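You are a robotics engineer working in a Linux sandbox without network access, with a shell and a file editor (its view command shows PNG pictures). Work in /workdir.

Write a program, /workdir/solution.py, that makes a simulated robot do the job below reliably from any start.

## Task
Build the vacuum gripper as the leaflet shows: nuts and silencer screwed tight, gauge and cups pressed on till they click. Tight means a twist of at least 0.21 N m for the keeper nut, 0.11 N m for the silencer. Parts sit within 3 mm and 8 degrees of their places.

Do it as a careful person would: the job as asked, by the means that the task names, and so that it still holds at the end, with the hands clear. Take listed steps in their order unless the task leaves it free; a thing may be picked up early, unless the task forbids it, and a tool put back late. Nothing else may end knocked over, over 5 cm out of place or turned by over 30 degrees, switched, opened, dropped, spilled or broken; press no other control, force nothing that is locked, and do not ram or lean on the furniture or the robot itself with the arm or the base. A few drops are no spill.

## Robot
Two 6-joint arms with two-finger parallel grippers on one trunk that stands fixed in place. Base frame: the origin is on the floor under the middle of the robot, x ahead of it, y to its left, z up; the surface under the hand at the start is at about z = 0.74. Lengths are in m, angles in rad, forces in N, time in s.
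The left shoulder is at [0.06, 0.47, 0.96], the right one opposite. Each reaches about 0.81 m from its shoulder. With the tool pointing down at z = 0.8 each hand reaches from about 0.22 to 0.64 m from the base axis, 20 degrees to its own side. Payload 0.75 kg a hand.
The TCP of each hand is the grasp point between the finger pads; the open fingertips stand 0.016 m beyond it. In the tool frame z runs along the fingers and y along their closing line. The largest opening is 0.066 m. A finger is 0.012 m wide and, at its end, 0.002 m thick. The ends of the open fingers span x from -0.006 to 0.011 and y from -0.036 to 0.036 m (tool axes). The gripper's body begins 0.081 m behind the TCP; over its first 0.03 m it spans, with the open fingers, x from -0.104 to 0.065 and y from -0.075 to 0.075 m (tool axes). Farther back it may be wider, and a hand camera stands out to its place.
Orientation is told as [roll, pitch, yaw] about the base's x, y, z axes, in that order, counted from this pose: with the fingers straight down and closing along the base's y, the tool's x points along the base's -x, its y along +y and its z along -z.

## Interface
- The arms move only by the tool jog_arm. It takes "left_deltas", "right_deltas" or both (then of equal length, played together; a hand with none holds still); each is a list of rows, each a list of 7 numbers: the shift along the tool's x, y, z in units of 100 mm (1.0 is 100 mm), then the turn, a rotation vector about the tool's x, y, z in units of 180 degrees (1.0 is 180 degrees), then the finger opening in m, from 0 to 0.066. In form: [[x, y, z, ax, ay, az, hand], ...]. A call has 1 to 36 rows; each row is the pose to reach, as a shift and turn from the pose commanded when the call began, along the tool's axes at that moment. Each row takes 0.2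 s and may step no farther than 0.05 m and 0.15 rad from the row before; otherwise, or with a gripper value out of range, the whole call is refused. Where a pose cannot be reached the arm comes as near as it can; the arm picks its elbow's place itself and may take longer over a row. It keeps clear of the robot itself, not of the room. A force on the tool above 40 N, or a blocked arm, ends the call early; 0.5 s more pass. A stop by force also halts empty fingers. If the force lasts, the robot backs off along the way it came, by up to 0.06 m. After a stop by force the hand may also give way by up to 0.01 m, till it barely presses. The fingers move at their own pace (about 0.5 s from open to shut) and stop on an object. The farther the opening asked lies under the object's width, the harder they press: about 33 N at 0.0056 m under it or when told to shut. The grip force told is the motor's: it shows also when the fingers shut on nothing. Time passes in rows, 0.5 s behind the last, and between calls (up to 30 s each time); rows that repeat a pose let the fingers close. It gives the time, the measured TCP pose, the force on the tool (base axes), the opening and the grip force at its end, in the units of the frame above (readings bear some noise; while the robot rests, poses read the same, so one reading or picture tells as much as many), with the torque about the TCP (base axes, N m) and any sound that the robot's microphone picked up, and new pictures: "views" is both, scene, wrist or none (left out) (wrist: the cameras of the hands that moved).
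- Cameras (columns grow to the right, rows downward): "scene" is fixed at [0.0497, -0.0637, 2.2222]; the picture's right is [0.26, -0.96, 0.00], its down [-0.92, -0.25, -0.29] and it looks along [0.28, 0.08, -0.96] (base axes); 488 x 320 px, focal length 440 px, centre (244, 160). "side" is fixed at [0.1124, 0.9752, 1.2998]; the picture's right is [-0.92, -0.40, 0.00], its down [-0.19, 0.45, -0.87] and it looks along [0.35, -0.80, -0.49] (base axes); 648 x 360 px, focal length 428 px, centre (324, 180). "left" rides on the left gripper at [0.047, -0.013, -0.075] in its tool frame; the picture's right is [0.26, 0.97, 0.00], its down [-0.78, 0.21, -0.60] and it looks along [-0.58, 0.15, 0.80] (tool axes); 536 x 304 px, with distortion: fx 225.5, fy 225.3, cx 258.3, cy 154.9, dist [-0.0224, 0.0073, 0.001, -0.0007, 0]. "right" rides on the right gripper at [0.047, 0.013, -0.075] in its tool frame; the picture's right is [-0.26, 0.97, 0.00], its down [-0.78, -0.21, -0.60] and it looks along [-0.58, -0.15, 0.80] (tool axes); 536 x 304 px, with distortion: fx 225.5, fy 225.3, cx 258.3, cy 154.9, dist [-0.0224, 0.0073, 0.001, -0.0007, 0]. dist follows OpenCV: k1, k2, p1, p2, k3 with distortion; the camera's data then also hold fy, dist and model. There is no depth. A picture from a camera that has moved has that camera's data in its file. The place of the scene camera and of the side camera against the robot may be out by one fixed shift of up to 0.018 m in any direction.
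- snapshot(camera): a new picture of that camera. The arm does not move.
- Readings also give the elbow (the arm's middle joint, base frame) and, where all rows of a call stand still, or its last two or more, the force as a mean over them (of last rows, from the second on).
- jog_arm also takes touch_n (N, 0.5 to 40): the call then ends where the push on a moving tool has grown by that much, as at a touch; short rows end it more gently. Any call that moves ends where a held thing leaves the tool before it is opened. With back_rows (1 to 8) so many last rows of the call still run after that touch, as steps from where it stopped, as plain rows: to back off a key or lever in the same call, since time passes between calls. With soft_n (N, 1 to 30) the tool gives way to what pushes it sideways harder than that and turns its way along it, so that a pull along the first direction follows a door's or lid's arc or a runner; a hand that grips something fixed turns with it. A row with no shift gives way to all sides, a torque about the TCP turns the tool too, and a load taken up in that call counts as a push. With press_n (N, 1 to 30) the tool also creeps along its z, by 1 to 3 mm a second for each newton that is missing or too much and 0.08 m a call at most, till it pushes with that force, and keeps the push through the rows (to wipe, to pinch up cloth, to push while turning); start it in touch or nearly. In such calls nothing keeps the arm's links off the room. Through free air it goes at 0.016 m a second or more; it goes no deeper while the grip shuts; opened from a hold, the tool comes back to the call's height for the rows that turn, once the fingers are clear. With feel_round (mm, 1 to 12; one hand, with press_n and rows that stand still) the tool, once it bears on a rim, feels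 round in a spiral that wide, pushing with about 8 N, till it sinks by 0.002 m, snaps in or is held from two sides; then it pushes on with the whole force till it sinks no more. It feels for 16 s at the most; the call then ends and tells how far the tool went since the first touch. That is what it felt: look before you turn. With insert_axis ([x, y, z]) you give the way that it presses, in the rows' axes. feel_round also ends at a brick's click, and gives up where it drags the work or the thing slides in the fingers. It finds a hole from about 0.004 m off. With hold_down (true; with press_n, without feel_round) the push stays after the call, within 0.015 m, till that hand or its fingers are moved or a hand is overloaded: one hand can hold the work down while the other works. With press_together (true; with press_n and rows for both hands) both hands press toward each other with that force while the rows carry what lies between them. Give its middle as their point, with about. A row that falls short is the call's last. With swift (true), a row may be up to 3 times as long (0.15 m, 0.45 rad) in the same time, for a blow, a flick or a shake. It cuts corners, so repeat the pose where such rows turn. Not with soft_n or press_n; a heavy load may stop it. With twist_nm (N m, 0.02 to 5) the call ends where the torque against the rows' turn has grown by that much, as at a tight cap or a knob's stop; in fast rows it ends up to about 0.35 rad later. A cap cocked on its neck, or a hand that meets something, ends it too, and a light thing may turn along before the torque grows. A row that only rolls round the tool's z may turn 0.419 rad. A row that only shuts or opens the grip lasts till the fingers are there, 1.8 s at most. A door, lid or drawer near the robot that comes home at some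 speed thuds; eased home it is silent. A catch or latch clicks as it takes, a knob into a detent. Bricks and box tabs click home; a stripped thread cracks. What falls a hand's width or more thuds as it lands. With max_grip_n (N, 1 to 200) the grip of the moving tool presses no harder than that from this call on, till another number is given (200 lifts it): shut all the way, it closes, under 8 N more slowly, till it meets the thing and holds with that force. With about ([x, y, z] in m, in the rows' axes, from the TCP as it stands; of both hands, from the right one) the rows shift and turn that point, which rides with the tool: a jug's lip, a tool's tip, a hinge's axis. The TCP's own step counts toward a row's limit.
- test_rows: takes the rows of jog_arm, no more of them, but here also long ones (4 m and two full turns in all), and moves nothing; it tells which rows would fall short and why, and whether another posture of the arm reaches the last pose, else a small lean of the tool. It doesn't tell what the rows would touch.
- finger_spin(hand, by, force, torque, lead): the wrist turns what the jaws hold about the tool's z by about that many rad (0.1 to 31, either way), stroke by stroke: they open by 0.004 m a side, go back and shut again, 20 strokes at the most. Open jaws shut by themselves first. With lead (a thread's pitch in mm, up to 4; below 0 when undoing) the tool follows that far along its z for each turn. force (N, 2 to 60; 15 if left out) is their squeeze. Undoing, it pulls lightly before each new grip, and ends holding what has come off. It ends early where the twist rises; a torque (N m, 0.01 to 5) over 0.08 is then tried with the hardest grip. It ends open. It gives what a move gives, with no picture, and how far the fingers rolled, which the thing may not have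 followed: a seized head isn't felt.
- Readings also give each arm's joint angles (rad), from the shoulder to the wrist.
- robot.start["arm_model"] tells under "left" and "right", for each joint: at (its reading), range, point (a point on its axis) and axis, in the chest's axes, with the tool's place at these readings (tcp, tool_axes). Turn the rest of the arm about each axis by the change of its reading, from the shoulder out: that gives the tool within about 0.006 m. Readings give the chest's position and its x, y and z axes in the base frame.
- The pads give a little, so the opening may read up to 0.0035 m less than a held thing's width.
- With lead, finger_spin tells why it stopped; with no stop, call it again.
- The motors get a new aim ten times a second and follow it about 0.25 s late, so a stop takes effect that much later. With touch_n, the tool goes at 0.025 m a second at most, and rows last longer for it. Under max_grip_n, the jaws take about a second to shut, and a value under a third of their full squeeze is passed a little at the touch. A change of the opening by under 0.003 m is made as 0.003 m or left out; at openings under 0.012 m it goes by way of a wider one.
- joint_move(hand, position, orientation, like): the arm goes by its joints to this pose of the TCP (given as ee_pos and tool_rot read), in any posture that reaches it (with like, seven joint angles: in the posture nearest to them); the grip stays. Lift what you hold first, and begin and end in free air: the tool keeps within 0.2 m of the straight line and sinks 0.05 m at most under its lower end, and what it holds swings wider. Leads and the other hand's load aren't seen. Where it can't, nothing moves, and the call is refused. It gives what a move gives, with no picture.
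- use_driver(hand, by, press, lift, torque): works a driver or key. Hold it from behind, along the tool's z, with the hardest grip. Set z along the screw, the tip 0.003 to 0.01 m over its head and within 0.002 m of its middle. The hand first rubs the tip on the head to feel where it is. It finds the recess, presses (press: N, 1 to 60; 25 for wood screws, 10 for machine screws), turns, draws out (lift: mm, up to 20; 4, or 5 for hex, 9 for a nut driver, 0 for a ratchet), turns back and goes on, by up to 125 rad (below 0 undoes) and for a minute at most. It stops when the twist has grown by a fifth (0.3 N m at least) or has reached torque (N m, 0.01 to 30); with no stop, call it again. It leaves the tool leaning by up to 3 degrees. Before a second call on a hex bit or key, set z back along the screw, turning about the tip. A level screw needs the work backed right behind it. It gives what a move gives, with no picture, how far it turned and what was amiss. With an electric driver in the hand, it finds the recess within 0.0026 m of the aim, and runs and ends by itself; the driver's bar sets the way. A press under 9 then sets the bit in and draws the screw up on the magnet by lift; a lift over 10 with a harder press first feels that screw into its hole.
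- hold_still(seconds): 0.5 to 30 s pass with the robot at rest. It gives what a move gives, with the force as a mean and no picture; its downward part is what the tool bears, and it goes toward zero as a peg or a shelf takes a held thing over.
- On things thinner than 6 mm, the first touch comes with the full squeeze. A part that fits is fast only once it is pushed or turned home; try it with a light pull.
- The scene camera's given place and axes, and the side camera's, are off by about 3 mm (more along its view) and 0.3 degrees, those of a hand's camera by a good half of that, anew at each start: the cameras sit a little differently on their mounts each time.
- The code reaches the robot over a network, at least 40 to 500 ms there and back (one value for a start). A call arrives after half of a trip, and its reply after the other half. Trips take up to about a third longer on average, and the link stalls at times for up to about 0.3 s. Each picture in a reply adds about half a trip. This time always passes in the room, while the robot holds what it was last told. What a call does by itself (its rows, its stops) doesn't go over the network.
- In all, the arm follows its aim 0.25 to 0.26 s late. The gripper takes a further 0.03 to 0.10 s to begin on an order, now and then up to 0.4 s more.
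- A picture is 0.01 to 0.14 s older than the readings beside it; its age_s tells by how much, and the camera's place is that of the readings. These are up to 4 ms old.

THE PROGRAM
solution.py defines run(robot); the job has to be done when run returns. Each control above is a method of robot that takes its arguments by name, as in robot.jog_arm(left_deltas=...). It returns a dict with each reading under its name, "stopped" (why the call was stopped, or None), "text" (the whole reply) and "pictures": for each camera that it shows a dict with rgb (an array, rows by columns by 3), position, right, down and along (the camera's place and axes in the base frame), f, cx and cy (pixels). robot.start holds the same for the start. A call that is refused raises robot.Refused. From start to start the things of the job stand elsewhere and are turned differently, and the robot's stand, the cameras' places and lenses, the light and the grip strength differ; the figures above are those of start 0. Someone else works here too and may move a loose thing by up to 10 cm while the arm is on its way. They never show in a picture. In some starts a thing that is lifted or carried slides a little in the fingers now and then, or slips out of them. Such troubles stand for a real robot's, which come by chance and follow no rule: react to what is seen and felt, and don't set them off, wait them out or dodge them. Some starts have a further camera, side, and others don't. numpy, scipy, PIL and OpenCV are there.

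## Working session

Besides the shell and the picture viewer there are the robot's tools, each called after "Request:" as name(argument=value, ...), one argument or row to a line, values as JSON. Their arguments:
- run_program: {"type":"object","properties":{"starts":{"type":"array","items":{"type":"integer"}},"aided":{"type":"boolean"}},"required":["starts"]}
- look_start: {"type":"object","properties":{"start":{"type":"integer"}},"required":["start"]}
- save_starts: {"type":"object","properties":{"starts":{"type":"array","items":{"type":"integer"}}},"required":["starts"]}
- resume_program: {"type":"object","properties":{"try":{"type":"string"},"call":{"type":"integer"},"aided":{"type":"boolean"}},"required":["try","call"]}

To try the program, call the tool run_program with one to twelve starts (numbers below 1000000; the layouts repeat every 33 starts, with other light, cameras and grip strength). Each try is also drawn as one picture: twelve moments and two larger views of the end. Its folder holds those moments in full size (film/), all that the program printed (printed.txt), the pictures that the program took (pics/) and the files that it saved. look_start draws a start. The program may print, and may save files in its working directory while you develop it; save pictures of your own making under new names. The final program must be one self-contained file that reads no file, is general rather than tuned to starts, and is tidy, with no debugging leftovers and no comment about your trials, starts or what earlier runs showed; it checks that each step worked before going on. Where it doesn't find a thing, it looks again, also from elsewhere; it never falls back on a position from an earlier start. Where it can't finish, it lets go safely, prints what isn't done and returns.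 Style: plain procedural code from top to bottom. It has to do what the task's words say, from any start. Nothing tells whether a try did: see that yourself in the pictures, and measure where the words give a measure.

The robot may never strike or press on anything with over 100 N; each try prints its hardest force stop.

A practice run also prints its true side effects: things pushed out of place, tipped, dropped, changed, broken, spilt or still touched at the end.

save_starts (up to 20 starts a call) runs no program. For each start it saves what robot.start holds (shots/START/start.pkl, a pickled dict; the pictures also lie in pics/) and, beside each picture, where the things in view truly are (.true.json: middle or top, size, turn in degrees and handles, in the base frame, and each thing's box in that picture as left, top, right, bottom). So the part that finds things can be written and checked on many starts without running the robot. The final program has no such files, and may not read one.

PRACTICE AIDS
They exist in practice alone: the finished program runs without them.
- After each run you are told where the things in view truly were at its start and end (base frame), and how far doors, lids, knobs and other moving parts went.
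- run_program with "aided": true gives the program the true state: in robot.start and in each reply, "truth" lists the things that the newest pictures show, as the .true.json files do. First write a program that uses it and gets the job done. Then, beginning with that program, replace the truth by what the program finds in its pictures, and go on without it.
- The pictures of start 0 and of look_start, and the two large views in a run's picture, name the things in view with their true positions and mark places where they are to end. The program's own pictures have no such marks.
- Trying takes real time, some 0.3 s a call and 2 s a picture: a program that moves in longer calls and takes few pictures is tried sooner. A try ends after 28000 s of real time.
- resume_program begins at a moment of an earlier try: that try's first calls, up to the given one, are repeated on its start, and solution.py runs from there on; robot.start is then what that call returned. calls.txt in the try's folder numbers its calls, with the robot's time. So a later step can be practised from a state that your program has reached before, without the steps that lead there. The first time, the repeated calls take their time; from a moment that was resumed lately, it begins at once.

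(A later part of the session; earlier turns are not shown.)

```bash
cd /workdir; cat src/c_edges.py src/ca_colour.py
```

```text
# ------------------------------------------------- fitting outlines to pictures

def make_view(name, picture):
    """A camera's picture freed of distortion, with its pinhole matrix."""
    K = np.array([[picture["f"], 0, picture["cx"]], [0, picture.get("fy", picture["f"]), picture["cy"]], [0, 0, 1]])
    rgb = np.ascontiguousarray(picture["rgb"])
    if picture.get("dist") is not None:
        u, v = cv2.initUndistortRectifyMap(K, np.array(picture["dist"], float), None, K, rgb.shape[1::-1], cv2.CV_32F)
        rgb = cv2.remap(rgb, u, v, cv2.INTER_CUBIC, borderMode=cv2.BORDER_REPLICATE)
    free = np.zeros(rgb.shape[:2], np.uint8)
    free[4:-4, 4:-4] = 1
    return {"name": name, "rgb": rgb.astype(np.float32), "K": K, "free": free, "T": camera_pose(picture)}


def pixels(view, points):
    """Where points given in the camera's frame lie in its picture."""
    K = view["K"]
    return points[..., :2] / np.maximum(points[..., 2:], 0.004) * [K[0, 0], K[1, 1]] + K[:2, 2]


def sample(image, uv):
    uv = np.asarray(uv, np.float32)
    flat = uv.reshape(-1, uv.shape[-2], 2)
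    values = cv2.remap(image, flat, None, cv2.INTER_LINEAR, borderMode=cv2.BORDER_REPLICATE)
    return values.reshape(uv.shape[:-1] + image.shape[2:])


def in_sight(view, points):
    h, w = view["free"].shape
    u, v = np.moveaxis(np.rint(pixels(view, points)), -1, 0)
    return (view["free"][v.clip(0, h - 1).astype(int), u.clip(0, w - 1).astype(int)] > 0) & (points[..., 2] > 0.03)


def mask_hull(view, points, margin):
    hull = cv2.convexHull(np.rint(pixels(view, points)).astype(np.int32))
    cv2.fillConvexPoly(view["free"], hull, 0)
    cv2.polylines(view["free"], [hull], True, 0, 2 * margin)


def behind(points, bodies):
    """Which of the points the bodies, (shape, pose) in the camera's frame, hide."""
    hidden = np.zeros(len(points), bool)
    for shape, T in bodies:
        if len(shape["slices"]) == 0:
            continue
        eye = inverse(T)[:3, 3]
        local = apply(inverse(T), points)
        z, half_x, half_y = shape["slices"].T
        rise = (eye[2] - local[:, 2])[:, None]
        s = (z - local[:, 2:]) / np.where(abs(rise) < 1e-6, 1e-6, rise)
        x = abs(local[:, :1] + s * (eye[0] - local[:, :1]))
        y = abs(local[:, 1:2] + s * (eye[1] - local[:, 1:2]))
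        inside = (x < half_x - 0.0004) & (y < half_y - 0.0004) if shape["square"] else np.hypot(x, y) < half_x - 0.0004
        hidden |= (inside & (s > 0) & (s < 1) & (abs(z - local[:, 2:]) > 0.0004)).any(1)
    return hidden


def shape_edges(shape, eye, step):
    """Rows of (point, direction, way out, contrast) along a shape's edges as seen from eye, in its own frame."""
    parts = [np.zeros((0, 10))]
    lines = list(shape["lines"])
    for z, r, contrast, below, above, marked in shape["rings"]:
        a = np.linspace(0, 2 * math.pi, max(12, int(2 * math.pi * r / step)), endpoint=False)
        c, s, o = np.cos(a), np.sin(a), np.zeros(len(a))
        seen = [n[0] * (eye[0] * c + eye[1] * s - r) + n[1] * (eye[2] - z) > 0 for n in (below, above)]
        shown = seen[0] | seen[1] if marked else seen[0] != seen[1]
        parts.append(np.column_stack([r * c, r * s, z + o, -s, c, o, c, s, o, contrast + o])[shown])
    for z0, r0, z1, r1, contrast in shape["walls"]:
        reach = (r0 + (r1 - r0) / (z1 - z0) * (eye[2] - z0)) / (math.hypot(eye[0], eye[1]) + 1e-9)
        for side in (-1, 1) if abs(reach) < 0.9 else ():
            out = about_z(math.atan2(eye[1], eye[0]) + side * math.acos(reach))[:, 0]
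            lines.append((r0 * out + z0 * UP, r1 * out + z1 * UP, out, contrast))
    for a, b, out, contrast in lines:
        a, b = np.asarray(a, float), np.asarray(b, float)
        n = min(40, max(1, int(np.linalg.norm(b - a) / step)))
        points = a + np.outer((np.arange(n) + 0.5) / n, b - a)
        parts.append(np.column_stack([points, np.tile([*unit(b - a), *out, contrast], (n, 1))]))
    return np.vstack(parts)


def visible_edges(view, model, T, others=()):
    """The model's edge points in sight, with the edges' normals in the picture and their contrasts."""
    bodies = [(shape, T @ local) for shape, local in model]
    rows = []
    for shape, B in bodies:
        edges = shape_edges(shape, inverse(B)[:3, 3], 2.5 * max(B[2, 3], 0.07) / view["K"][0, 0])
        R = B[:3, :3]
        rows.append(np.column_stack([apply(B, edges[:, :3]), edges[:, 3:6] @ R.T, edges[:, 6:9] @ R.T, edges[:, 9]]))
    rows = np.vstack(rows)
    rows = rows[in_sight(view, rows[:, :3])]
    rows = rows[~behind(rows[:, :3], bodies + list(others))]
    points = rows[:, :3]
    uv = pixels(view, points)
    normals = unit((pixels(view, points + 1e-4 * rows[:, 3:6]) - uv)[:, ::-1] * [1, -1])
    normals *= np.where(((pixels(view, points + 1e-4 * rows[:, 6:9]) - uv) * normals).sum(1) < 0, -1, 1)[:, None]
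    return points, normals, rows[:, 9]


def edge_strength(slope, level, contrast):
    """From 0 to 1: how clearly a colour slope is an edge (contrast 1: brighter outside, -1: darker, 0: either)."""
    size = np.where(contrast == 0, np.sqrt((slope ** 2).mean(-1)), np.maximum(0, contrast * slope.mean(-1)))
    size = (size / (1.0 + 0.018 * level)) ** 2
    return size / (1 + size)


def edge_maps(view):
    """Edge strengths for 12 directions of the normal, first for either contrast and then for brighter outside."""
    if "maps" not in view:
        smooth = cv2.GaussianBlur(view["rgb"], (0, 0), 0.9)
        dx, dy = cv2.Sobel(smooth, -1, 1, 0, scale=0.125), cv2.Sobel(smooth, -1, 0, 1, scale=0.125)
        floor = (1.5 + 0.027 * smooth.mean(2)) ** 2 + (dx * dx + dy * dy).mean(2)
        xx, xy, yy = (dx * dx).mean(2) / floor, (dx * dy).mean(2) / floor, (dy * dy).mean(2) / floor
        either, signed = [], []
        for k in range(12):
            c, s = math.cos(k * math.pi / 6), math.sin(k * math.pi / 6)
            either.append((c * c * xx + 2 * c * s * xy + s * s * yy) ** 2 * view["free"] if k < 6 else either[k - 6])
            signed.append(either[k] * (c * dx.mean(2) + s * dy.mean(2) > 0))
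        view["maps"] = {0: np.array(either + signed, np.float32)}
    return view["maps"]


def blurred_maps(view, blur):
    maps = edge_maps(view)
    if blur not in maps:
        kernel = np.ones((blur + 1 | 1, blur + 1 | 1), np.uint8)
        maps[blur] = np.array([cv2.GaussianBlur(cv2.dilate(m, kernel), (0, 0), blur / 2) for m in maps[0]])
    return maps[blur]


def pixel_jacobian(view, points, centre, spread):
    """How each point moves in the picture with each column of spread, a shift and a turn about centre."""
    motion = spread[None, :3] + np.cross(spread[3:].T[None], (points - centre)[:, None]).transpose(0, 2, 1)
    scale = np.array([view["K"][0, 0], view["K"][1, 1]])[None, :, None] / points[:, 2, None, None]
    return scale * (motion[:, :2] - (points[:, :2] / points[:, 2:])[:, :, None] * motion[:, 2:])


def rough_fits(view, model, T, spread, others, count):
    """Up to count likely offsets of the model from T, in units of spread's columns, by drawing ever closer lots."""
    points, normals, contrast = visible_edges(view, model, T, others)
    if len(points) < 8:
        return []
    rng = np.random.default_rng(1)
    pick = rng.permutation(len(points))[:160]
    points, normals, contrast = points[pick], normals[pick], contrast[pick]
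    way = np.rint(np.arctan2(normals[:, 1], normals[:, 0]) * 6 / math.pi + 6 * (contrast < 0)).astype(int) % 12
    layer = way + 12 * (contrast != 0)
    J = pixel_jacobian(view, points, T[:3, 3], spread)
    across = np.einsum("ni,nik->nk", normals, J)
    stiffness = across.T @ across / len(points)
    h, w = view["free"].shape
    lots = rng.normal(size=(2500, spread.shape[1])) * 1.3
    for blur in (4, 2, 0):
        twists = lots @ spread.T
        turned = np.einsum("mij,nj->mni", Rotation.from_rotvec(twists[:, 3:]).as_matrix(), points - T[:3, 3])
        uv = np.rint(pixels(view, turned + T[:3, 3] + twists[:, None, :3]))
        seen = blurred_maps(view, blur)[layer, uv[..., 1].clip(0, h - 1).astype(int), uv[..., 0].clip(0, w - 1).astype(int)]
        order = np.argsort(0.004 * (lots ** 2).sum(1) - seen.mean(1))
        best = []
        for lot in lots[order[:400]]:
            if len(best) < (12 if blur else count) and all((lot - b) @ stiffness @ (lot - b) > 3 + blur for b in best):
                best.append(lot)
        root = np.linalg.cholesky(np.linalg.inv(stiffness * len(lot) / (0.8 * blur + 0.1) ** 2 + 2 * np.eye(len(lot))))
        lots = np.repeat(best, 150, 0) + rng.normal(size=(150 * len(best), len(lot))) @ root.T
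    return best


def nearest_edges(view, uv, normals, contrast, reach):
    """For each point the distance along its normal to the likeliest edge, and that edge's strength."""
    steps = np.arange(-reach - 2, reach + 2.01, 0.5)
    line = uv[:, None] + steps[None, :, None] * normals[:, None]
    along = (normals[:, ::-1] * [1, -1])[:, None]
    profile = sum(sample(view["rgb"], line + k * along) for k in (-1.0, 0.0, 1.0)) / 3
    slope = (2 * (profile[:, 3:-1] - profile[:, 1:-3]) + profile[:, 4:] - profile[:, :-4]) / 4
    steps = steps[2:-2]
    size = np.where(contrast[:, None] == 0, np.sqrt((slope ** 2).mean(2)), contrast[:, None] * slope.mean(2))
    strength = edge_strength(slope, profile[:, 2:-2].mean(2), contrast[:, None])
    peak = np.zeros(size.shape, bool)
    peak[:, 1:-1] = (size[:, 1:-1] >= size[:, :-2]) & (size[:, 1:-1] > size[:, 2:])
    k = np.argmax(peak * strength * np.exp(-0.5 * (steps / (0.7 * reach)) ** 2), 1).clip(1, len(steps) - 2)
    i = np.arange(len(uv))
    a, b, c = size[i, k - 1], size[i, k], size[i, k + 1]
    return steps[k] + 0.25 * ((a - c) / np.minimum(a - 2 * b + c, -1e-6)).clip(-1, 1), strength[i, k] * peak[i, k]


def fine_fit(view, model, T, spread, others, lot):
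    """The model's pose that best joins the picture's edges with the expectation T, with measures of the fit."""
    for reach, slack in ((4, 2.0), (3, 1.2), (2, 0.7), (2, 0.5), (2, 0.5)):
        B = nudged(T, spread @ lot, T[:3, 3])
        points, normals, contrast = visible_edges(view, model, B, others)
        if len(points) < 8:
            return None
        offset, strength = nearest_edges(view, pixels(view, points), normals, contrast, reach)
        full = np.einsum("ni,nik->nk", normals, pixel_jacobian(view, points, B[:3, 3], np.eye(6)))
        J, step = full @ spread, np.zeros(len(lot))
        for _ in range(3):
            miss = offset - J @ step
            weight = strength ** 2 / (1 + (miss / (1.5 * slack)) ** 2) ** 2 / (2 * slack) ** 2
            H = (J.T * weight) @ J + np.eye(len(lot))
            step = np.linalg.solve(H, J.T @ (weight * offset) - lot)
        lot = lot + step
    met = strength * np.exp(-0.5 * (miss / 0.7) ** 2)
    return {"T": nudged(T, spread @ lot, T[:3, 3]), "match": met.mean(), "count": met.sum(), "surprise": lot @ lot,
            "information": (full.T * weight) @ full, "covariance": spread @ np.linalg.solve(H, spread.T)}


def fit(view, model, T, spread, others=(), tries=3):
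    """The best fit of the model near its expected pose T in the camera's frame, or None."""
    lots = [np.zeros(spread.shape[1])] + (rough_fits(view, model, T, spread, others, tries) if tries else [])
    fits = [f for f in (fine_fit(view, model, T, spread, others, lot) for lot in lots) if f]
    return max(fits, key=lambda f: f["count"] * f["match"] ** 0.5 - 0.3 * f["surprise"], default=None)
# ---------------------------------------------------- telling things by colour

def shades(view):
    """For each material, how likely each pixel shows it; grey takes in white, and any is all but the table."""
    if "shades" not in view:
        colours = view["rgb"][view["free"] > 0][::5]
        blue = colours[(colours[:, 2] > 1.3 * colours[:, 0] + 3) & (colours[:, 2] > colours[:, 1]) & (colours[:, 1] > colours[:, 0])]
        tables = world.setdefault("table colours", {})
        if len(blue) > 0.15 * len(colours) or view["name"] not in tables:
            tables[view["name"]] = np.median(blue if len(blue) else colours, 0)
        logs = np.log((cv2.GaussianBlur(view["rgb"], (0, 0), 0.5).clip(0) + 8) / (tables[view["name"]] + 8))
        features = logs[..., [0, 2, 1]] - logs[..., 1:2] * np.float32([1, 1, 0])
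        maps = np.array([sum(np.exp(-0.5 * (((features - tint[:3]) / tint[3:]) ** 2).sum(2)) / tint[3:].prod() for tint in np.float32(tints))
                         for tints in MATERIALS.values()])
        maps /= maps.sum(0) + 1
        maps[SHADE["grey"]] += maps[SHADE["white"]]
        view["shades"] = np.concatenate([maps, 1 - maps[:1]]) * view["free"]
    return view["shades"]


def cover(view, points, materials=SHADE):
    """Takes these materials out of account where the picture shows a known body with these corners."""
    points = apply(inverse(view["T"]), points)
    if points[:, 2].max() > 0.02:
        mask, hull = np.zeros(view["free"].shape, np.uint8), cv2.convexHull(np.rint(pixels(view, points)).astype(np.int32))
        cv2.fillConvexPoly(mask, hull, 1)
        cv2.polylines(mask, [hull], True, 1, 3)
        for material in materials:
            shades(view)[SHADE[material]][mask > 0] = 0


def shade_at(view, material, uv):
    h, w = view["free"].shape
    return shades(view)[material, np.rint(uv[..., 1]).clip(0, h - 1).astype(int), np.rint(uv[..., 0]).clip(0, w - 1).astype(int)]


def colour_fit(view, kind, T, reach=0.0):
    """The best place within reach of T for a thing by the colours on it and around it, as (score, pose)."""
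    B, paint = inverse(view["T"]) @ T, kind["paint"]
    points = apply(B, paint[:, :3])
    weight = np.maximum(0, -(paint[:, 3:6] @ B[:3, :3].T * unit(points)).sum(1))
    points, materials, weight = points[weight > 0], paint[weight > 0, 6].astype(int), weight[weight > 0]
    hull = cv2.convexHull(pixels(view, apply(B, kind["corners"])).astype(np.float32))[:, 0]
    sides = np.roll(hull, -1, 0) - hull
    around = hull + sides / 2 + 1.7 * unit(sides[:, ::-1] * [1, -1])
    around = np.vstack([around - sides / 3, around, around + sides / 3])
    lengths = np.tile(np.linalg.norm(sides, axis=1), 3)
    steps = np.linspace(-reach, reach, 9 if reach else 1)
    shifts = np.array([(x, y, 0) for x in steps for y in steps])
    centre = points.mean(0) if len(points) else B[:3, 3]
    moves = (pixels(view, centre + shifts @ view["T"][:3, :3]) - pixels(view, centre))[:, None]
    inside = shade_at(view, materials, pixels(view, points) + moves) @ weight / (weight.sum() + 1e-9)
    outside = shade_at(view, int(paint[-1, 6]), around + moves) @ lengths / (lengths.sum() + 1e-9)
    score = inside - 0.6 * outside
    best = np.argmax(score - 2 * np.linalg.norm(shifts, axis=1))
    return score[best], shifted(T, shifts[best])


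def floor_under(points):
    """The height of the table or the plate under each point."""
    if "plate" not in world:
        return np.full(points.shape[:-1], TABLE)
    local = abs(apply(inverse(world["plate"]), points))
    return np.where((local[..., 0] < 0.062) & (local[..., 1] < 0.145), world["plate"][2, 3], TABLE)


def inset(points):
    """How far each point lies inside the table's outline."""
    corners = world["table"]
    inward = unit((np.roll(corners, -1, 0) - corners)[:, ::-1] * [-1, 1])
    return (points[..., :2] @ inward.T - (corners * inward).sum(1)).min(-1)


def level_grid(centre, radius):
    steps = np.arange(-radius, radius, 0.003)
    x, y = np.meshgrid(centre[0] + steps, centre[1] + steps)
    return np.stack([x, y, np.full(x.shape, TABLE)], -1)


def from_above(view, material, points):
    return shade_at(view, material, pixels(view, apply(inverse(view["T"]), points)))


def seek(view, kind, centre, radius, count):
    """Likely poses of a thing around centre, best first, as (score, pose): at up to count places, the best few for each."""
    grid = level_grid(centre, radius)
    grid[..., 2] = floor_under(grid)
    size, height = np.linalg.norm(kind["corners"][:, :2], axis=1).max(), kind["corners"][:, 2].max()
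    materials = set(kind["paint"][:, 6].astype(int))
    seen = np.max([from_above(view, material, grid + 0.7 * height * UP) for material in materials], 0) * (inset(grid) > 0.008)
    blur = (0.6 if kind["round"] else 0.4) * size / 0.003
    blob = cv2.GaussianBlur(seen, (0, 0), blur) - 0.7 * cv2.GaussianBlur(seen, (0, 0), 2.5 * blur)
    peaks = (blob == cv2.dilate(blob, np.ones((5, 5)))) & (blob > 0.04)
    poses = []
    for point in grid[peaks][np.argsort(-blob[peaks])[:count]]:
        fits = sorted((colour_fit(view, kind, shifted(rest, point), 0.006 + 0.2 * size) for rest in kind["rests"]), key=lambda f: -f[0])
        standing = [f for f in fits[3:] if abs(f[1][2, 2]) > 0.99 and kind["round"]]
        poses += [colour_fit(view, kind, T, 0.002 + 0.03 * size) for _, T in fits[:3] + standing]
    return sorted(poses, key=lambda f: -f[0] - 0.2 * upright(f[1]))
```

```bash
cd /workdir; cat src/d_motion.py src/e_calibrate.py
```

```text
# ------------------------------------------------------------------- moving

def note_reply(reply):
    for arm in world["arms"]:
        arm["q"] = np.array(reply[arm["name"] + "_joint angles"])[JOINTS]
        arm["opening"] = reply[arm["name"] + "_opening"]
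    world["reply"] = reply
    world["heard"] += str(reply.get("heard", ""))
    return reply


def take_picture(camera):
    reply = world["robot"].snapshot(camera=camera)
    world["heard"] += str(reply.get("heard", ""))
    return make_view(camera, reply["pictures"][camera])


def send(arm, commands, **options):
    """Commands the joints through these angles, one row each or more where a step is too long."""
    poses, last = [], arm["command"]
    for command in commands:
        shift, angle = apart(forward(arm, last), forward(arm, command))
        n = int(max(shift / 0.046, angle / 0.148)) + 1
        poses += [last + (command - last) * (k + 1) / n for k in range(n)]
        last = command
    for first in range(0, len(poses), 36):
        origin = inverse(forward(arm, arm["command"]))
        steps = [origin @ forward(arm, q) for q in poses[first:first + 36]]
        rows = [[*map(float, 10 * D[:3, 3]), *map(float, turn_vector(D[:3, :3]) / math.pi), arm["grip"]] for D in steps]
        reply = note_reply(world["robot"].jog_arm(**{arm["name"] + "_deltas": rows}, **options))
        arm["command"] = poses[first:first + 36][-1]
        if reply["stopped"]:
            say("STOP", reply["stopped"])  # dev
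            anchor(arm)
        if arm["held"] and (arm["opening"] < arm["hold"] - 0.004 or "left the tool" in (reply["stopped"] or "")):
            raise Trouble("the %s slipped" % arm["held"]["kind"]["name"])
        if reply["stopped"]:
            break
    return reply


def anchor(arm):
    """Sets the command held for the arm by its readings; the hand must be free."""
    arm["command"] = arm["q"] - lag(arm["q"], arm["way"])


def send_freely(arm, commands):
    """Sends commands on which the hand is to meet nothing."""
    reply = send(arm, commands)
    anchor(arm)
    if reply["stopped"]:
        raise Trouble("the %s arm met something" % arm["name"])
    return reply


def follow(arm, path, free=True, wait=0, push=0.0, **options):
    """After wait rows, takes the true joint angles along the path, leading each joint by its friction and bearing down by push (N)."""
    commands, mark = [arm["command"]] * wait, arm["q"]
    for q in np.array(path) - arm["offsets"]:
        moving = abs(q - mark) > 0.0012
        arm["way"] = np.where(moving, np.sign(q - mark), arm["way"])
        mark = np.where(moving, q, mark)
        commands.append(mark - lag(q, arm["way"]) - push * jacobian(arm, q)[2] / STIFFNESS)
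    return send_freely(arm, commands) if free else send(arm, commands, **options)


def paced(arm, corners, speed):
    """Rows along a line of joint angles at speed (m/s), easing in and out."""
    fine = np.vstack([np.linspace(a, b, 12)[1:] for a, b in zip(corners, corners[1:])])
    fine = np.vstack([corners[0], fine])
    poses = [forward(arm, q) for q in fine]
    steps = [max(d / (0.2 * speed), a / min(0.12, 0.8 * speed)) for d, a in map(apart, poses, poses[1:])]
    along = np.concatenate([[0], np.cumsum(steps) + 1e-9 * np.arange(1, len(fine))])
    n = math.ceil(along[-1] + 1)
    pace = np.minimum(np.minimum(np.arange(n) + 1, n - np.arange(n) - 0.4) / 2, 1)
    marks = np.cumsum(pace) / pace.sum() * along[-1]
    return np.column_stack([np.interp(marks, along, column) for column in fine.T])


def move(arm, corners, speed=0.18):
    return follow(arm, paced(arm, [arm["q"] + arm["offsets"], *corners], speed))


def slide(arm, shift, tip, speed=0.03, rest=0, free=True):
    """Shifts the point tip of the tool with no commanded turn, allowing for the play that friction gives each joint."""
    q, command, way = arm["q"] + arm["offsets"], arm["command"], arm["way"]
    origin, aim, play = apply(forward(arm, q), tip), forward(arm, command), 0.9 * friction(q)
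    n = int(np.linalg.norm(shift) / (0.2 * speed)) + 1
    sent, commands = np.zeros(3), []
    for k in range(n):
        goal, best = origin + np.asarray(shift) * (k + 1) / n, None
        for _ in range(25):
            trial = solve(arm, shifted(aim, sent))
            if trial is None:
                break
            change = trial - command + sag(trial) - sag(command)
            taken = np.clip(way + change / play, -1, 1)
            moved = q + change - (taken - way) * play
            miss = goal - apply(forward(arm, moved), tip)
            if best is None or np.linalg.norm(miss) < best[0]:
                best = np.linalg.norm(miss), sent, trial, taken, moved
            if best[0] < 0.00005:
                break
            sent = sent + 0.7 * miss
        if best:
            _, sent, command, way, q = best
        commands.append(command)
    arm["way"] = way
    return (send_freely if free else send)(arm, commands + commands[-1:] * rest)


def bear(arm, T, force, rows=1):
    """Commands the tool to the pose T with a downward push of force (N) on top."""
    q = solve(arm, T)
    if q is None:
        return world["reply"]
    arm["way"] = np.clip((q - arm["offsets"] - arm["q"]) / 0.001, -1, 1)
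    return send(arm, [q - arm["offsets"] - lag(q, arm["way"]) - force * jacobian(arm, q, apply(T, GRIP))[2] / STIFFNESS] * rows)


def set_grip(arm, opening, rows=1):
    arm["grip"] = float(np.clip(opening, 0, OPEN))
    return send(arm, [arm["command"]] * rows)
# ------------------------------- the hands' cameras, and the arms' true places

ARM_DOUBT = np.array([0.02, 0.01, 0.015, 0.055, 0.022, 0.02] + [0.0017] * 3 + [0.0035] * 3)
DOUBT = np.concatenate([[0.012, 0.012, 0.001, 0.005], ARM_DOUBT, ARM_DOUBT])


def spread_about(centre, pivot, shift, angle):
    """Six ways in which a body at centre may be off: by shifts, and by turns about pivot."""
    spread = np.diag([shift] * 3 + [angle] * 3).astype(float)
    spread[:3, 3:] = np.cross(np.eye(3) * angle, centre - pivot).T
    return spread


def spread_in(R, shifts, turns):
    """Ways in which a body may be off along and about the axes R."""
    spread = np.zeros((6, 6))
    spread[:3, :3], spread[3:, 3:] = R * shifts, R * turns
    return spread[:, np.concatenate([shifts, turns]) > 0]


def square_root(covariance):
    values, vectors = np.linalg.eigh(covariance)
    return vectors * np.sqrt(np.maximum(values, 1e-14))


def look(arm):
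    """A picture of the hand's camera with the fingers masked, and the camera's true pose."""
    view = take_picture(arm["name"])
    for side in (-1, 1):
        for points in (BLADE, KNUCKLE):
            mask_hull(view, apply(inverse(arm["mount"]), (points + [0, arm["opening"] / 2, 0]) * [1, side, 1]), 3)
    view.update(T=hand_pose(arm) @ arm["mount"], q=arm["q"].copy(), arm=arm)
    return view


def expectation(arm, q, body):
    """A body's pose in the hand's camera, and how it moves with the arm's twelve errors."""
    tool, axes, points = chain(arm, q + arm["offsets"])
    camera = tool @ arm["mount"]
    back, centre = camera[:3, :3].T, body[:3, 3]
    shifts = np.vstack([np.cross(axes, centre - points), tool[:3, :3].T, np.cross(tool[:3, :3].T, centre - camera[:3, 3])])
    turns = np.vstack([axes, np.zeros((3, 3)), tool[:3, :3].T])
    J = np.zeros((6, len(DOUBT)))
    J[:, arm["slot"]] = -np.vstack([back @ shifts.T, back @ turns.T])
    return inverse(camera) @ body, J, back


def plate_expectation(arm, q):
    T, J, back = expectation(arm, q, world["plate"])
    J[:3, :3], J[3:, 3] = back, back[:, 2]
    return T, J, spread_about(T[:3, 3], np.zeros(3), 0.0004, 0.0016)


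def calibrate():
    """Solves for the plate's place, the joints' offsets and the cameras' mounts from all sightings of the plate."""
    for _ in range(3):
        H, g = np.diag(DOUBT ** -2.0), -world["errors"] / DOUBT ** 2
        for arm, q, found in world["sightings"]:
            T, J, noise = plate_expectation(arm, q)
            miss = np.concatenate([found["T"][:3, 3] - T[:3, 3], turn_vector(found["T"][:3, :3] @ T[:3, :3].T)])
            W = found["information"] @ np.linalg.inv(np.eye(6) + noise @ noise.T @ found["information"])
            if found.setdefault("rounds", 0) > 1:
                W = W / (1 + miss @ W @ miss / 20)
            found["rounds"] += 1
            H, g = H + J.T @ W @ J, g + J.T @ W @ miss
        world["errors"] = errors = world["errors"] + np.linalg.solve(H, g)
        world["plate"] = shifted(world["plate guess"] @ pose(np.zeros(3), about_z(errors[3])), errors[:3])
        for arm in world["arms"]:
            own = errors[arm["slot"]]
            arm["offsets"], arm["mount"] = own[:6], nudged(arm["given mount"], own[6:], arm["given mount"][:3, 3])
    world["doubt"] = np.linalg.inv(H)


def move_plate(T):
    """Takes note that the plate, with all on it, now stands at T."""
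    say("PLATE MOVED", change(world["plate"], T))  # dev
    back = inverse(world["plate"])
    for _, _, found in world["sightings"]:
        found["T"] = found["T"] @ back @ T
    for part in world["parts"]:
        if part["T"] is not None and floor_under(part["T"][:3, 3]) > TABLE:
            part["T"] = T @ back @ part["T"]
    world["plate guess"], world["plate"] = T @ back @ world["plate guess"], T


def sight_plate(view, others=(), tries=2):
    """Fits the plate with what is built on it to a hand's picture, and learns from it; None where it is not seen."""
    arm = view["arm"]
    T, J, noise = plate_expectation(arm, view["q"])
    spread = square_root(2 * J @ world["doubt"] @ J.T + 2 * noise @ noise.T)
    found = fit(view, world["built"], T, spread, others, tries)
    seen = found and found["match"] > 0.5 and found["count"] > 20 and found["surprise"] < 25
    if not seen and arm.get("learnt"):
        say("  plate", fs(found))  # dev
        pushed = spread_in(view["T"][:3, :3].T, [0.004, 0.004, 0], [0, 0, 0.025])
        wide = fit(view, world["built"], T, square_root(spread @ spread.T + pushed @ pushed.T), others, 4)
        seen = wide and wide["match"] > max(0.55, found["match"] + 0.12 if found else 0) and wide["count"] > 40
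        if seen:
            found, moved = wide, view["T"] @ wide["T"]
            move_plate(pose([*moved[:2, 3], world["plate"][2, 3]], about_z(yaw_of(moved))))
    if not seen:
        return None
    world["sightings"].append((arm, view["q"], found))
    calibrate()
    view["T"] = world["plate"] @ inverse(found["T"])
    return found
```

```bash
cd /workdir; cat src/f_plan.py
```

```text
# ------------------------------------------------------ keeping the hand clear

GRIP = np.array([0.0025, 0.0, 0.007])
TRAVEL = 0.92
PARK = np.array([-1.2, -0.45, 2.0, 0.0, 1.59, 0.0])
LEANS = np.radians(np.arange(0, 46, 5))


def box_skin(x0, x1, y0, y1, z0, z1):
    """Points about 11 mm apart on a box's sides and front, given in mm."""
    axes = [np.linspace(a, b, int(abs(b - a) / 11) + 2) for a, b in ((x0, x1), (y0, y1), (z0, z1))]
    x, y, z = (grid.ravel() for grid in np.meshgrid(*axes))
    return np.column_stack([x, y, z])[(x == x0) | (x == x1) | (y == y0) | (y == y1) | (z == z1)] / 1000


def finger_skin():
    rings = []
    for z in range(16, -76, -9):
        low, high = np.interp(-z, [-16, 40, 75], [-3, -18, -25]), np.interp(-z, [-16, 40, 60], [8, 24, 34])
        rings.append(box_skin(low, high, 0, np.interp(-z, [-16, 40, 60], [3, 20, 32]), z, z + 1e-3))
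    skin = np.vstack(rings)
    return np.unique(skin.round(4), axis=0)


FINGER = finger_skin()
BODY = np.vstack([box_skin(-30, 30, -75, 75, -111, -81), box_skin(-104, -30, -26, 26, -125, -81),
                  box_skin(30, 59, -28, 28, -81, -69), box_skin(30, 65, -28, 28, -105, -81), box_skin(-35, 35, -40, 40, -170, -111)])


def hand_skin(opening):
    finger = FINGER + [0, opening / 2, 0]
    return np.vstack([finger, finger * [1, -1, 1], BODY])


def block(T, half_x, half_y, radius, top):
    """An upright box with rounded corners: its middle, the way it is turned, its half sizes and its top."""
    return [T[0, 3], T[1, 3], *unit(T[:2, 0]), half_x, half_y, radius, top]


def part_blocks(part):
    T, kind, doubt = part["T"], part["kind"], 0.0 if part["built"] else 0.001 if part["seen"] else 0.003
    if upright(T):
        return [block(T, 0, half, radius + doubt, T[2, 3] + top) for half, radius, top in kind["steps"]]
    middle, (half, radius, _) = apply(T, UP * kind["height"] / 2), kind["steps"][0]
    return [block(pose(middle), 0, 0, math.hypot(half + radius, kind["height"] / 2) + doubt, middle[2] + radius)]


def fixed_blocks():
    """The table, the plate and the furniture."""
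    plate = world["plate"]
    rows = [block(plate, 2, 2, 0, TABLE - 0.002), block(plate, 0.062, 0.145, 0, plate[2, 3]), block(plate, 0.081, 0.167, 0, TABLE + 0.032),
            block(plate @ at_mm(0, -118), 0, 0, 0.0125, plate[2, 3] + 0.0055), block(plate @ at_mm(0, 118), 0, 0, 0.008, plate[2, 3] + 0.013)]
    return rows + [block(plate @ at_mm(x, y), 0, 0, 0.005, plate[2, 3] + 0.021) for x, y in STUDS] + world["furniture"]


def blocks(skip=None):
    """All that the hand has to keep clear of, but for the part skip."""
    return np.array(fixed_blocks() + [row for part in world["parts"] if part is not skip and part["T"] is not None for row in part_blocks(part)])


def gaps(points, rows):
    """Each point's distance from each block."""
    x, y, c, s, half_x, half_y, radius, top = rows.T
    dx, dy = points[:, :1] - x, points[:, 1:2] - y
    u, v = abs(c * dx + s * dy) - half_x, abs(c * dy - s * dx) - half_y
    side = np.hypot(np.maximum(u, 0), np.maximum(v, 0)) + np.minimum(np.maximum(u, v), 0) - radius
    over = points[:, 2:] - top
    return np.hypot(np.maximum(side, 0), np.maximum(over, 0)) + np.minimum(np.maximum(side, over), 0)


def clearance(T, skin, rows):
    """The least distance of the points skin, carried by T, from the blocks; fingertips may come close to what is under them."""
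    points = apply(T, skin)
    rows = rows[gaps(T[None, :3, 3], rows)[0] < 0.24]
    low = points[:, 2] < rows[:, 7].max(initial=0) + 0.05
    if not low.any():
        return 0.05
    leave = 0.008 * np.outer(skin[low, 2] > -0.012, rows[:, 7] < T[2, 3] - 0.008)
    return min(0.05, (gaps(points[low], rows) + leave).min())


def strain(q):
    """How awkward a posture is; infinite where it is out of bounds."""
    if q is None or not (0.48 < q[2] < 2.8 and 0.3 < q[4] < 2.1 and abs(q[3]) < 1.4 and abs(q[5]) < 2.7 and q[1] < 1.195):
        return math.inf
    return 2 * max(0.0, 1.0 - q[2]) + 12 * max(0.0, 0.62 - q[2], q[1] - 1.13) + 0.4 * q[3] ** 2 + 0.05 * q[5] ** 2 + max(0.0, 0.6 - q[4])


def bearing(arm, point):
    return math.atan2(point[1] - arm["shoulder"][1], point[0] - arm["shoulder"][0])


def tip_drop(lean):
    """How far the fingertips reach below the point of grip, with a little to spare."""
    return 0.009 * math.cos(lean) + 0.0075 * abs(math.sin(lean)) + 0.001


def grip_at(point, lean):
    R = hand_axes(math.pi / 2, lean)
    return inverse(pose(point - R @ GRIP, R))


def grips_of(kind):
    """The ways in which the hand can hold an upright part, as (cost, the part's pose in the tool's frame)."""
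    return [(lean ** 2 - 25 * along, grip_at([0, along, max(kind["hold"], tip_drop(lean))], lean))
            for along in ((0.0,) if kind["round"] else (0.0, -0.02, -0.038)) for lean in LEANS]


def top_grips(kind):
    """Grips by the very top of a part, which will do to fetch it from where the hand cannot come lower."""
    return [(1.0 + lean ** 2, grip_at([0, 0, min(kind["height"], 0.04) + 0.004], lean)) for lean in LEANS if kind["round"]]


def side_grips(kind):
    """The ways in which the hand can hold a part that lies, or that it is to lay down or turn over."""
    if not kind["round"]:
        return grips_of(kind)
    grips, hold = [], min(kind["hold"], kind["height"] - 0.005)
    for lean in np.radians([35, 40, 45, 50, 55, 70, 90, 110, 125, 130, 135, 140, 145]):
        over = max(0.0, tip_drop(lean - math.pi / 2) - kind["width"] / 2)
        grips += [(0.0, grip_at([0, -side * over, hold], side * lean)) for side in (1, -1)]
    return grips


def alike(arm, kind, T):
    """The frames that give the same part as T does, with their x level."""
    if not kind["round"]:
        return [T, T @ pose(np.zeros(3), about_z(math.pi))]
    if abs(T[2, 2]) > 0.95:
        stand = np.eye(3) if T[2, 2] > 0 else DOWN
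        return [pose(T[:3, 3], about_z(bearing(arm, T[:3, 3]) + a) @ stand) for a in np.radians(np.arange(-270, 90, 10))]
    x = unit(np.cross(UP, T[:3, 2]))
    frames = [pose(T[:3, 3], np.column_stack([s * x, np.cross(T[:3, 2], s * x), T[:3, 2]])) for s in (1, -1)]
    return frames + [frame @ pose(kind["height"] * UP, DOWN) for frame in frames if kind["even"]]


def stance_cost(arm, T, skin, rows, rise):
    """The cost of bringing the hand down by rise to T."""
    cost = max(strain(solve(arm, T)), strain(solve(arm, shifted(T, rise * UP))))
    gap = clearance(T, skin, rows) if cost < math.inf else 0
    return cost + (0.008 / gap) ** 2 if gap > 0.002 else math.inf


def stances(arm, kind, T, grips, margin, rows, wanted=None, rise=0.05):
    """For each grip that can hold a part at T, by its number, the least cost and the part's frame that goes with it."""
    skin, frames, best = hand_skin(min(OPEN, kind["width"] + margin)), alike(arm, kind, T), {}
    if np.linalg.norm(T[:2, 3] - arm["shoulder"][:2]) > 0.8:
        return best
    for number in range(len(grips)) if wanted is None else wanted:
        tools = [frame @ inverse(grips[number][1]) for frame in frames]
        for least, k in sorted((strain(solve(arm, tool)), k) for k, tool in enumerate(tools) if tool[2, 2] < -0.5):
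            if least + 0.1 < best.get(number, (math.inf,))[0]:
                cost = stance_cost(arm, tools[k], skin, rows, rise)
                if cost < best.get(number, (math.inf,))[0]:
                    best[number] = cost, frames[k]
    return best


def best_carry(arm, grips, gets, puts):
    """The cheapest way to take a part by one of gets and set it down by one of puts."""
    carries = [{"cost": grips[n][0] + gets[n][0] + puts[n][0], "arm": arm, "grip": grips[n][1], "from": gets[n][1], "to": puts[n][1]}
               for n in gets if n in puts]
    return min(carries, key=lambda carry: carry["cost"], default={"cost": math.inf})


def cheapest(plans):
    return min((plan for plan in plans if plan["cost"] < math.inf), key=lambda plan: plan["cost"], default=None)


def free_spots(part, arms, count):
    """Places on the table, well apart, where the part can stand free and these arms reach it."""
    x, y = np.meshgrid(np.arange(0.22, 0.68, 0.02), np.arange(-0.5, 0.51, 0.02))
    points = np.column_stack([x.ravel(), y.ravel(), np.full(x.size, TABLE + 0.003)])
    half, radius, _ = part["kind"]["steps"].max(0)
    rows, spots = blocks(part)[1:], []
    far = np.max([np.linalg.norm(points[:, :2] - arm["shoulder"][:2], axis=1) for arm in arms], 0)
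    for yaw in np.radians([0, 25, -25, 50, -50, 90] if half else [0]):
        way = half * about_z(yaw)[:, 1]
        room = np.min([np.minimum(gaps(points + s * way, rows).min(1), inset(points + s * way) + 0.005)
                       for s in np.linspace(-1, 1, 7 if half else 1)], 0) - radius
        cost = 0.04 / np.maximum(room, 1e-4) + 25 * np.maximum(0, far - 0.57) + 2 * abs(far - 0.45)
        spots += [(cost[k], pose(points[k] - 0.003 * UP, about_z(yaw))) for k in np.flatnonzero((room > 0.012) & (far < 0.75))]
    chosen = []
    for _, T in sorted(spots, key=lambda spot: spot[0]):
        if len(chosen) < count and all(np.linalg.norm(T[:3, 3] - S[:3, 3]) > 0.045 or abs(T[1, 0] - S[1, 0]) > 0.1 for S in chosen):
            chosen.append(T)
    return chosen


def arc_of(arm, kind, seat, grip, rows):
    """The widest turn that the hand can give a part on its seat with this grip, and the part's frame where it begins."""
    skin, frames = hand_skin(kind["width"] + 0.016), alike(arm, kind, seat)[::-1]
    best, run = (0.0, None), 0
    for k, frame in enumerate(frames):
        tool = frame @ inverse(grip)
        q = solve(arm, tool)
        free = strain(q) < math.inf and q[2] > 0.66 and q[4] > 0.45 and solve(arm, shifted(tool, 0.05 * UP)) is not None
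        run = run + 1 if free and clearance(tool, skin, rows) > 0.005 else 0
        if run > 2 and (run - 1) * math.radians(10) > best[0]:
            best = (run - 1) * math.radians(10), frames[k + 1 - run]
    return min(best[0], 3.8), best[1]


def seat_stances(arm, kind, seat, grips, rows):
    """As stances, for a part that is brought to its seat; one with a thread needs room to turn."""
    if kind["joint"] != "thread":
        return stances(arm, kind, seat, grips, 0.008, rows, rise=kind["entry"] + 0.025)
    arcs = [arc_of(arm, kind, seat, grip, rows) for _, grip in grips]
    return {number: (1.0 / arc, frame) for number, (arc, frame) in enumerate(arcs) if arc}


def least_cost(grips, options):
    return min((cost + grips[n][0] for n, (cost, _) in options.items()), default=math.inf)


def plan_part(loose, seat):
    """Of these upright parts, the one that is best brought to seat, and its first carry: to the seat, or to a place on the way."""
    kind, arms = loose[0]["kind"], world["arms"]
    grips, plans = grips_of(kind) + top_grips(kind), []
    puts = [seat_stances(arm, kind, seat, grips_of(kind), blocks(loose[0] if len(loose) == 1 else None)) for arm in arms]
    gets = [[stances(arm, kind, part["T"], grips, 0.02, blocks(part)) for arm in arms] for part in loose]
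    for part, own in zip(loose, gets):
        plans += [dict(best_carry(arm, grips, get, put), part=part, final=True) for arm, get, put in zip(arms, own, puts)]
    if min(plan["cost"] for plan in plans) > 3.0:
        pairs = [(least_cost(grips, get) + least_cost(grips, put), k, i, j)
                 for k, own in enumerate(gets) for i, get in enumerate(own) for j, put in enumerate(puts)]
        for cost, k, i, j in sorted(pairs)[:2]:
            part, rows = loose[k], blocks(loose[k])
            for spot in free_spots(part, [arms[i], arms[j]], 8 if kind["round"] else 24) if cost < math.inf else ():
                second = best_carry(arms[j], grips, stances(arms[j], kind, spot, grips, 0.02, rows, puts[j]), puts[j])
                if second["cost"] < math.inf:
                    first = best_carry(arms[i], grips, gets[k][i], stances(arms[i], kind, spot, grips, 0.012, rows, gets[k][i]))
                    plans.append(dict(first, cost=first["cost"] + second["cost"] + 1.0, part=part, final=False))
    return cheapest(plans)


def reach_cost(kind, T, rows):
    """The cost of the easiest way to take an upright part."""
    grips = grips_of(kind) + top_grips(kind)
    return min(least_cost(grips, stances(arm, kind, T, grips, 0.02, rows)) for arm in world["arms"])


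def plan_aside(part, later):
    """A carry that takes an upright part to a free place, where it is within easy reach also past the blocks later."""
    kind, rows = part["kind"], blocks(part)
    grips, plans = grips_of(kind) + top_grips(kind), []
    for arm in world["arms"]:
        gets = stances(arm, kind, part["T"], grips, 0.02, rows)
        for spot in free_spots(part, [arm], 6) if gets else ():
            carry = best_carry(arm, grips, gets, stances(arm, kind, spot, grips, 0.012, rows, gets))
            if np.linalg.norm((spot - part["T"])[:2, 3]) > 0.05 and carry["cost"] < math.inf:
                plans.append(dict(carry, cost=carry["cost"] + reach_cost(kind, spot, np.vstack([rows, later])), part=part, final=False))
    return cheapest(plans)


def plan_ahead():
    """A carry that fetches a part from behind the plate, where what is to be built would bar the way to it."""
    later, fixed = [], fixed_blocks()
    for name, places in STEPS:
        kind = KINDS[name]
        later += [row for x, y in places for row in part_blocks({"kind": kind, "T": world["plate"] @ at_mm(x, y, kind["seat"]), "built": True})]
        for part in loose_parts(kind):
            if part["T"] is None or not upright(part["T"]) or np.linalg.norm(part.get("judged", UP) - part["T"][:3, 3]) < 0.008:
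                continue
            if 0 < gaps(part["T"][None, :3, 3], np.array(fixed[1:2]))[0, 0] < 0.16:
                cost = reach_cost(kind, part["T"], np.array(fixed + later))
                carry = plan_aside(part, later) if cost > 3.5 and cost > reach_cost(kind, part["T"], np.array(fixed)) + 1 else None
                if carry:
                    return carry
            part["judged"] = part["T"][:3, 3].copy()
    return None


def plan_righting(part):
    """A carry that stands a fallen part up, or else lays it down so that the next carry can."""
    kind, rows = part["kind"], blocks(part)
    grips, plans = side_grips(kind), []
    lying = [rest for rest in kind["rests"] if abs(rest[2, 2]) < 0.1]
    lying = [rest for rest in lying if rest[2, 2] < lying[0][2, 2] + 1e-6 and rest[2, 2] > lying[0][2, 2] - 1e-6]
    for arm in world["arms"]:
        gets = stances(arm, kind, part["T"], grips, 0.016, rows)
        for spot in free_spots(part, [arm], 4) if gets else ():
            puts = stances(arm, kind, spot, grips, 0.012, rows)
            plans.append(best_carry(arm, grips, gets, puts))
            for T in [shifted(rest, spot[:3, 3]) for rest in lying] if plans[-1]["cost"] > 5 else ():
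                between = stances(arm, kind, T, grips, 0.016, rows)
                first, second = best_carry(arm, grips, gets, between), best_carry(arm, grips, between, puts)
                plans.append(dict(first, cost=first["cost"] + second["cost"] + 2.0))
    return cheapest([dict(plan, part=part, final=False) for plan in plans])


def raised(arm, T, height, back=0.0):
    """Joint angles for T lifted to height, drawn toward the shoulder by back, or by more where reach asks for it."""
    inward = unit((arm["shoulder"] - T[:3, 3]) * [1, 1, 0])
    for draw in np.arange(back, back + 0.1, 0.005):
        q = solve(arm, shifted(T, draw * inward + UP * max(0.0, height - T[2, 3])))
        if q is not None and q[2] > 0.46:
            return q
    return solve(arm, T)


def travel(arm, goal):
    """Up from where the hand is, across clear of everything, and down to the joint angles goal."""
    if goal is None:
        raise Trouble("a place is out of reach")
    here, there, rows = hand_pose(arm), forward(arm, goal), blocks(arm["held"])
    skin = hand_skin(max(arm["grip"], arm["opening"]))[::2]
    if arm["held"]:
        skin = np.vstack([skin, apply(arm["in hand"], arm["held"]["kind"]["corners"][::2]), apply(arm["in hand"], arm["held"]["kind"]["paint"][::4, :3])])
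    wanted = min([0.025] + [clearance(forward(arm, raised(arm, T, TRAVEL)), skin, rows) - 0.002 for T in (here, there)])
    routes = []
    for height, back in ((TRAVEL - 0.05, 0), (TRAVEL, 0), (TRAVEL, 0.05), (TRAVEL + 0.04, 0.05), (TRAVEL + 0.04, 0.12), (TRAVEL + 0.09, 0.2)):
        level = min(height, TRAVEL)
        corners = [raised(arm, here, level), raised(arm, here, height, back), raised(arm, there, height, back), raised(arm, there, level)]
        way = np.vstack([np.linspace(a, b, int(abs(a - b).max() / 0.05) + 2) for a, b in zip(corners, corners[1:])])
        routes.append((min(clearance(forward(arm, q), skin, rows) for q in way) - 0.008 * (height < TRAVEL), level, corners))
        if routes[-1][0] > wanted:
            break
    _, level, corners = max(routes, key=lambda route: route[0])
    rising = [raised(arm, here, z) for z in np.arange(here[2, 3] + 0.025, level, 0.025)]
    sinking = [raised(arm, there, z) for z in np.arange(there[2, 3] + 0.025, level, 0.025)]
    return move(arm, rising + corners + sinking[::-1] + [goal])


def parked(arm):
    return abs(arm["q"] + arm["offsets"] - PARK).max() < 0.2


def make_way(arm=None):
    """Parks all arms but this one."""
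    for other in world["arms"]:
        if other is not arm and not parked(other):
            travel(other, PARK)
```

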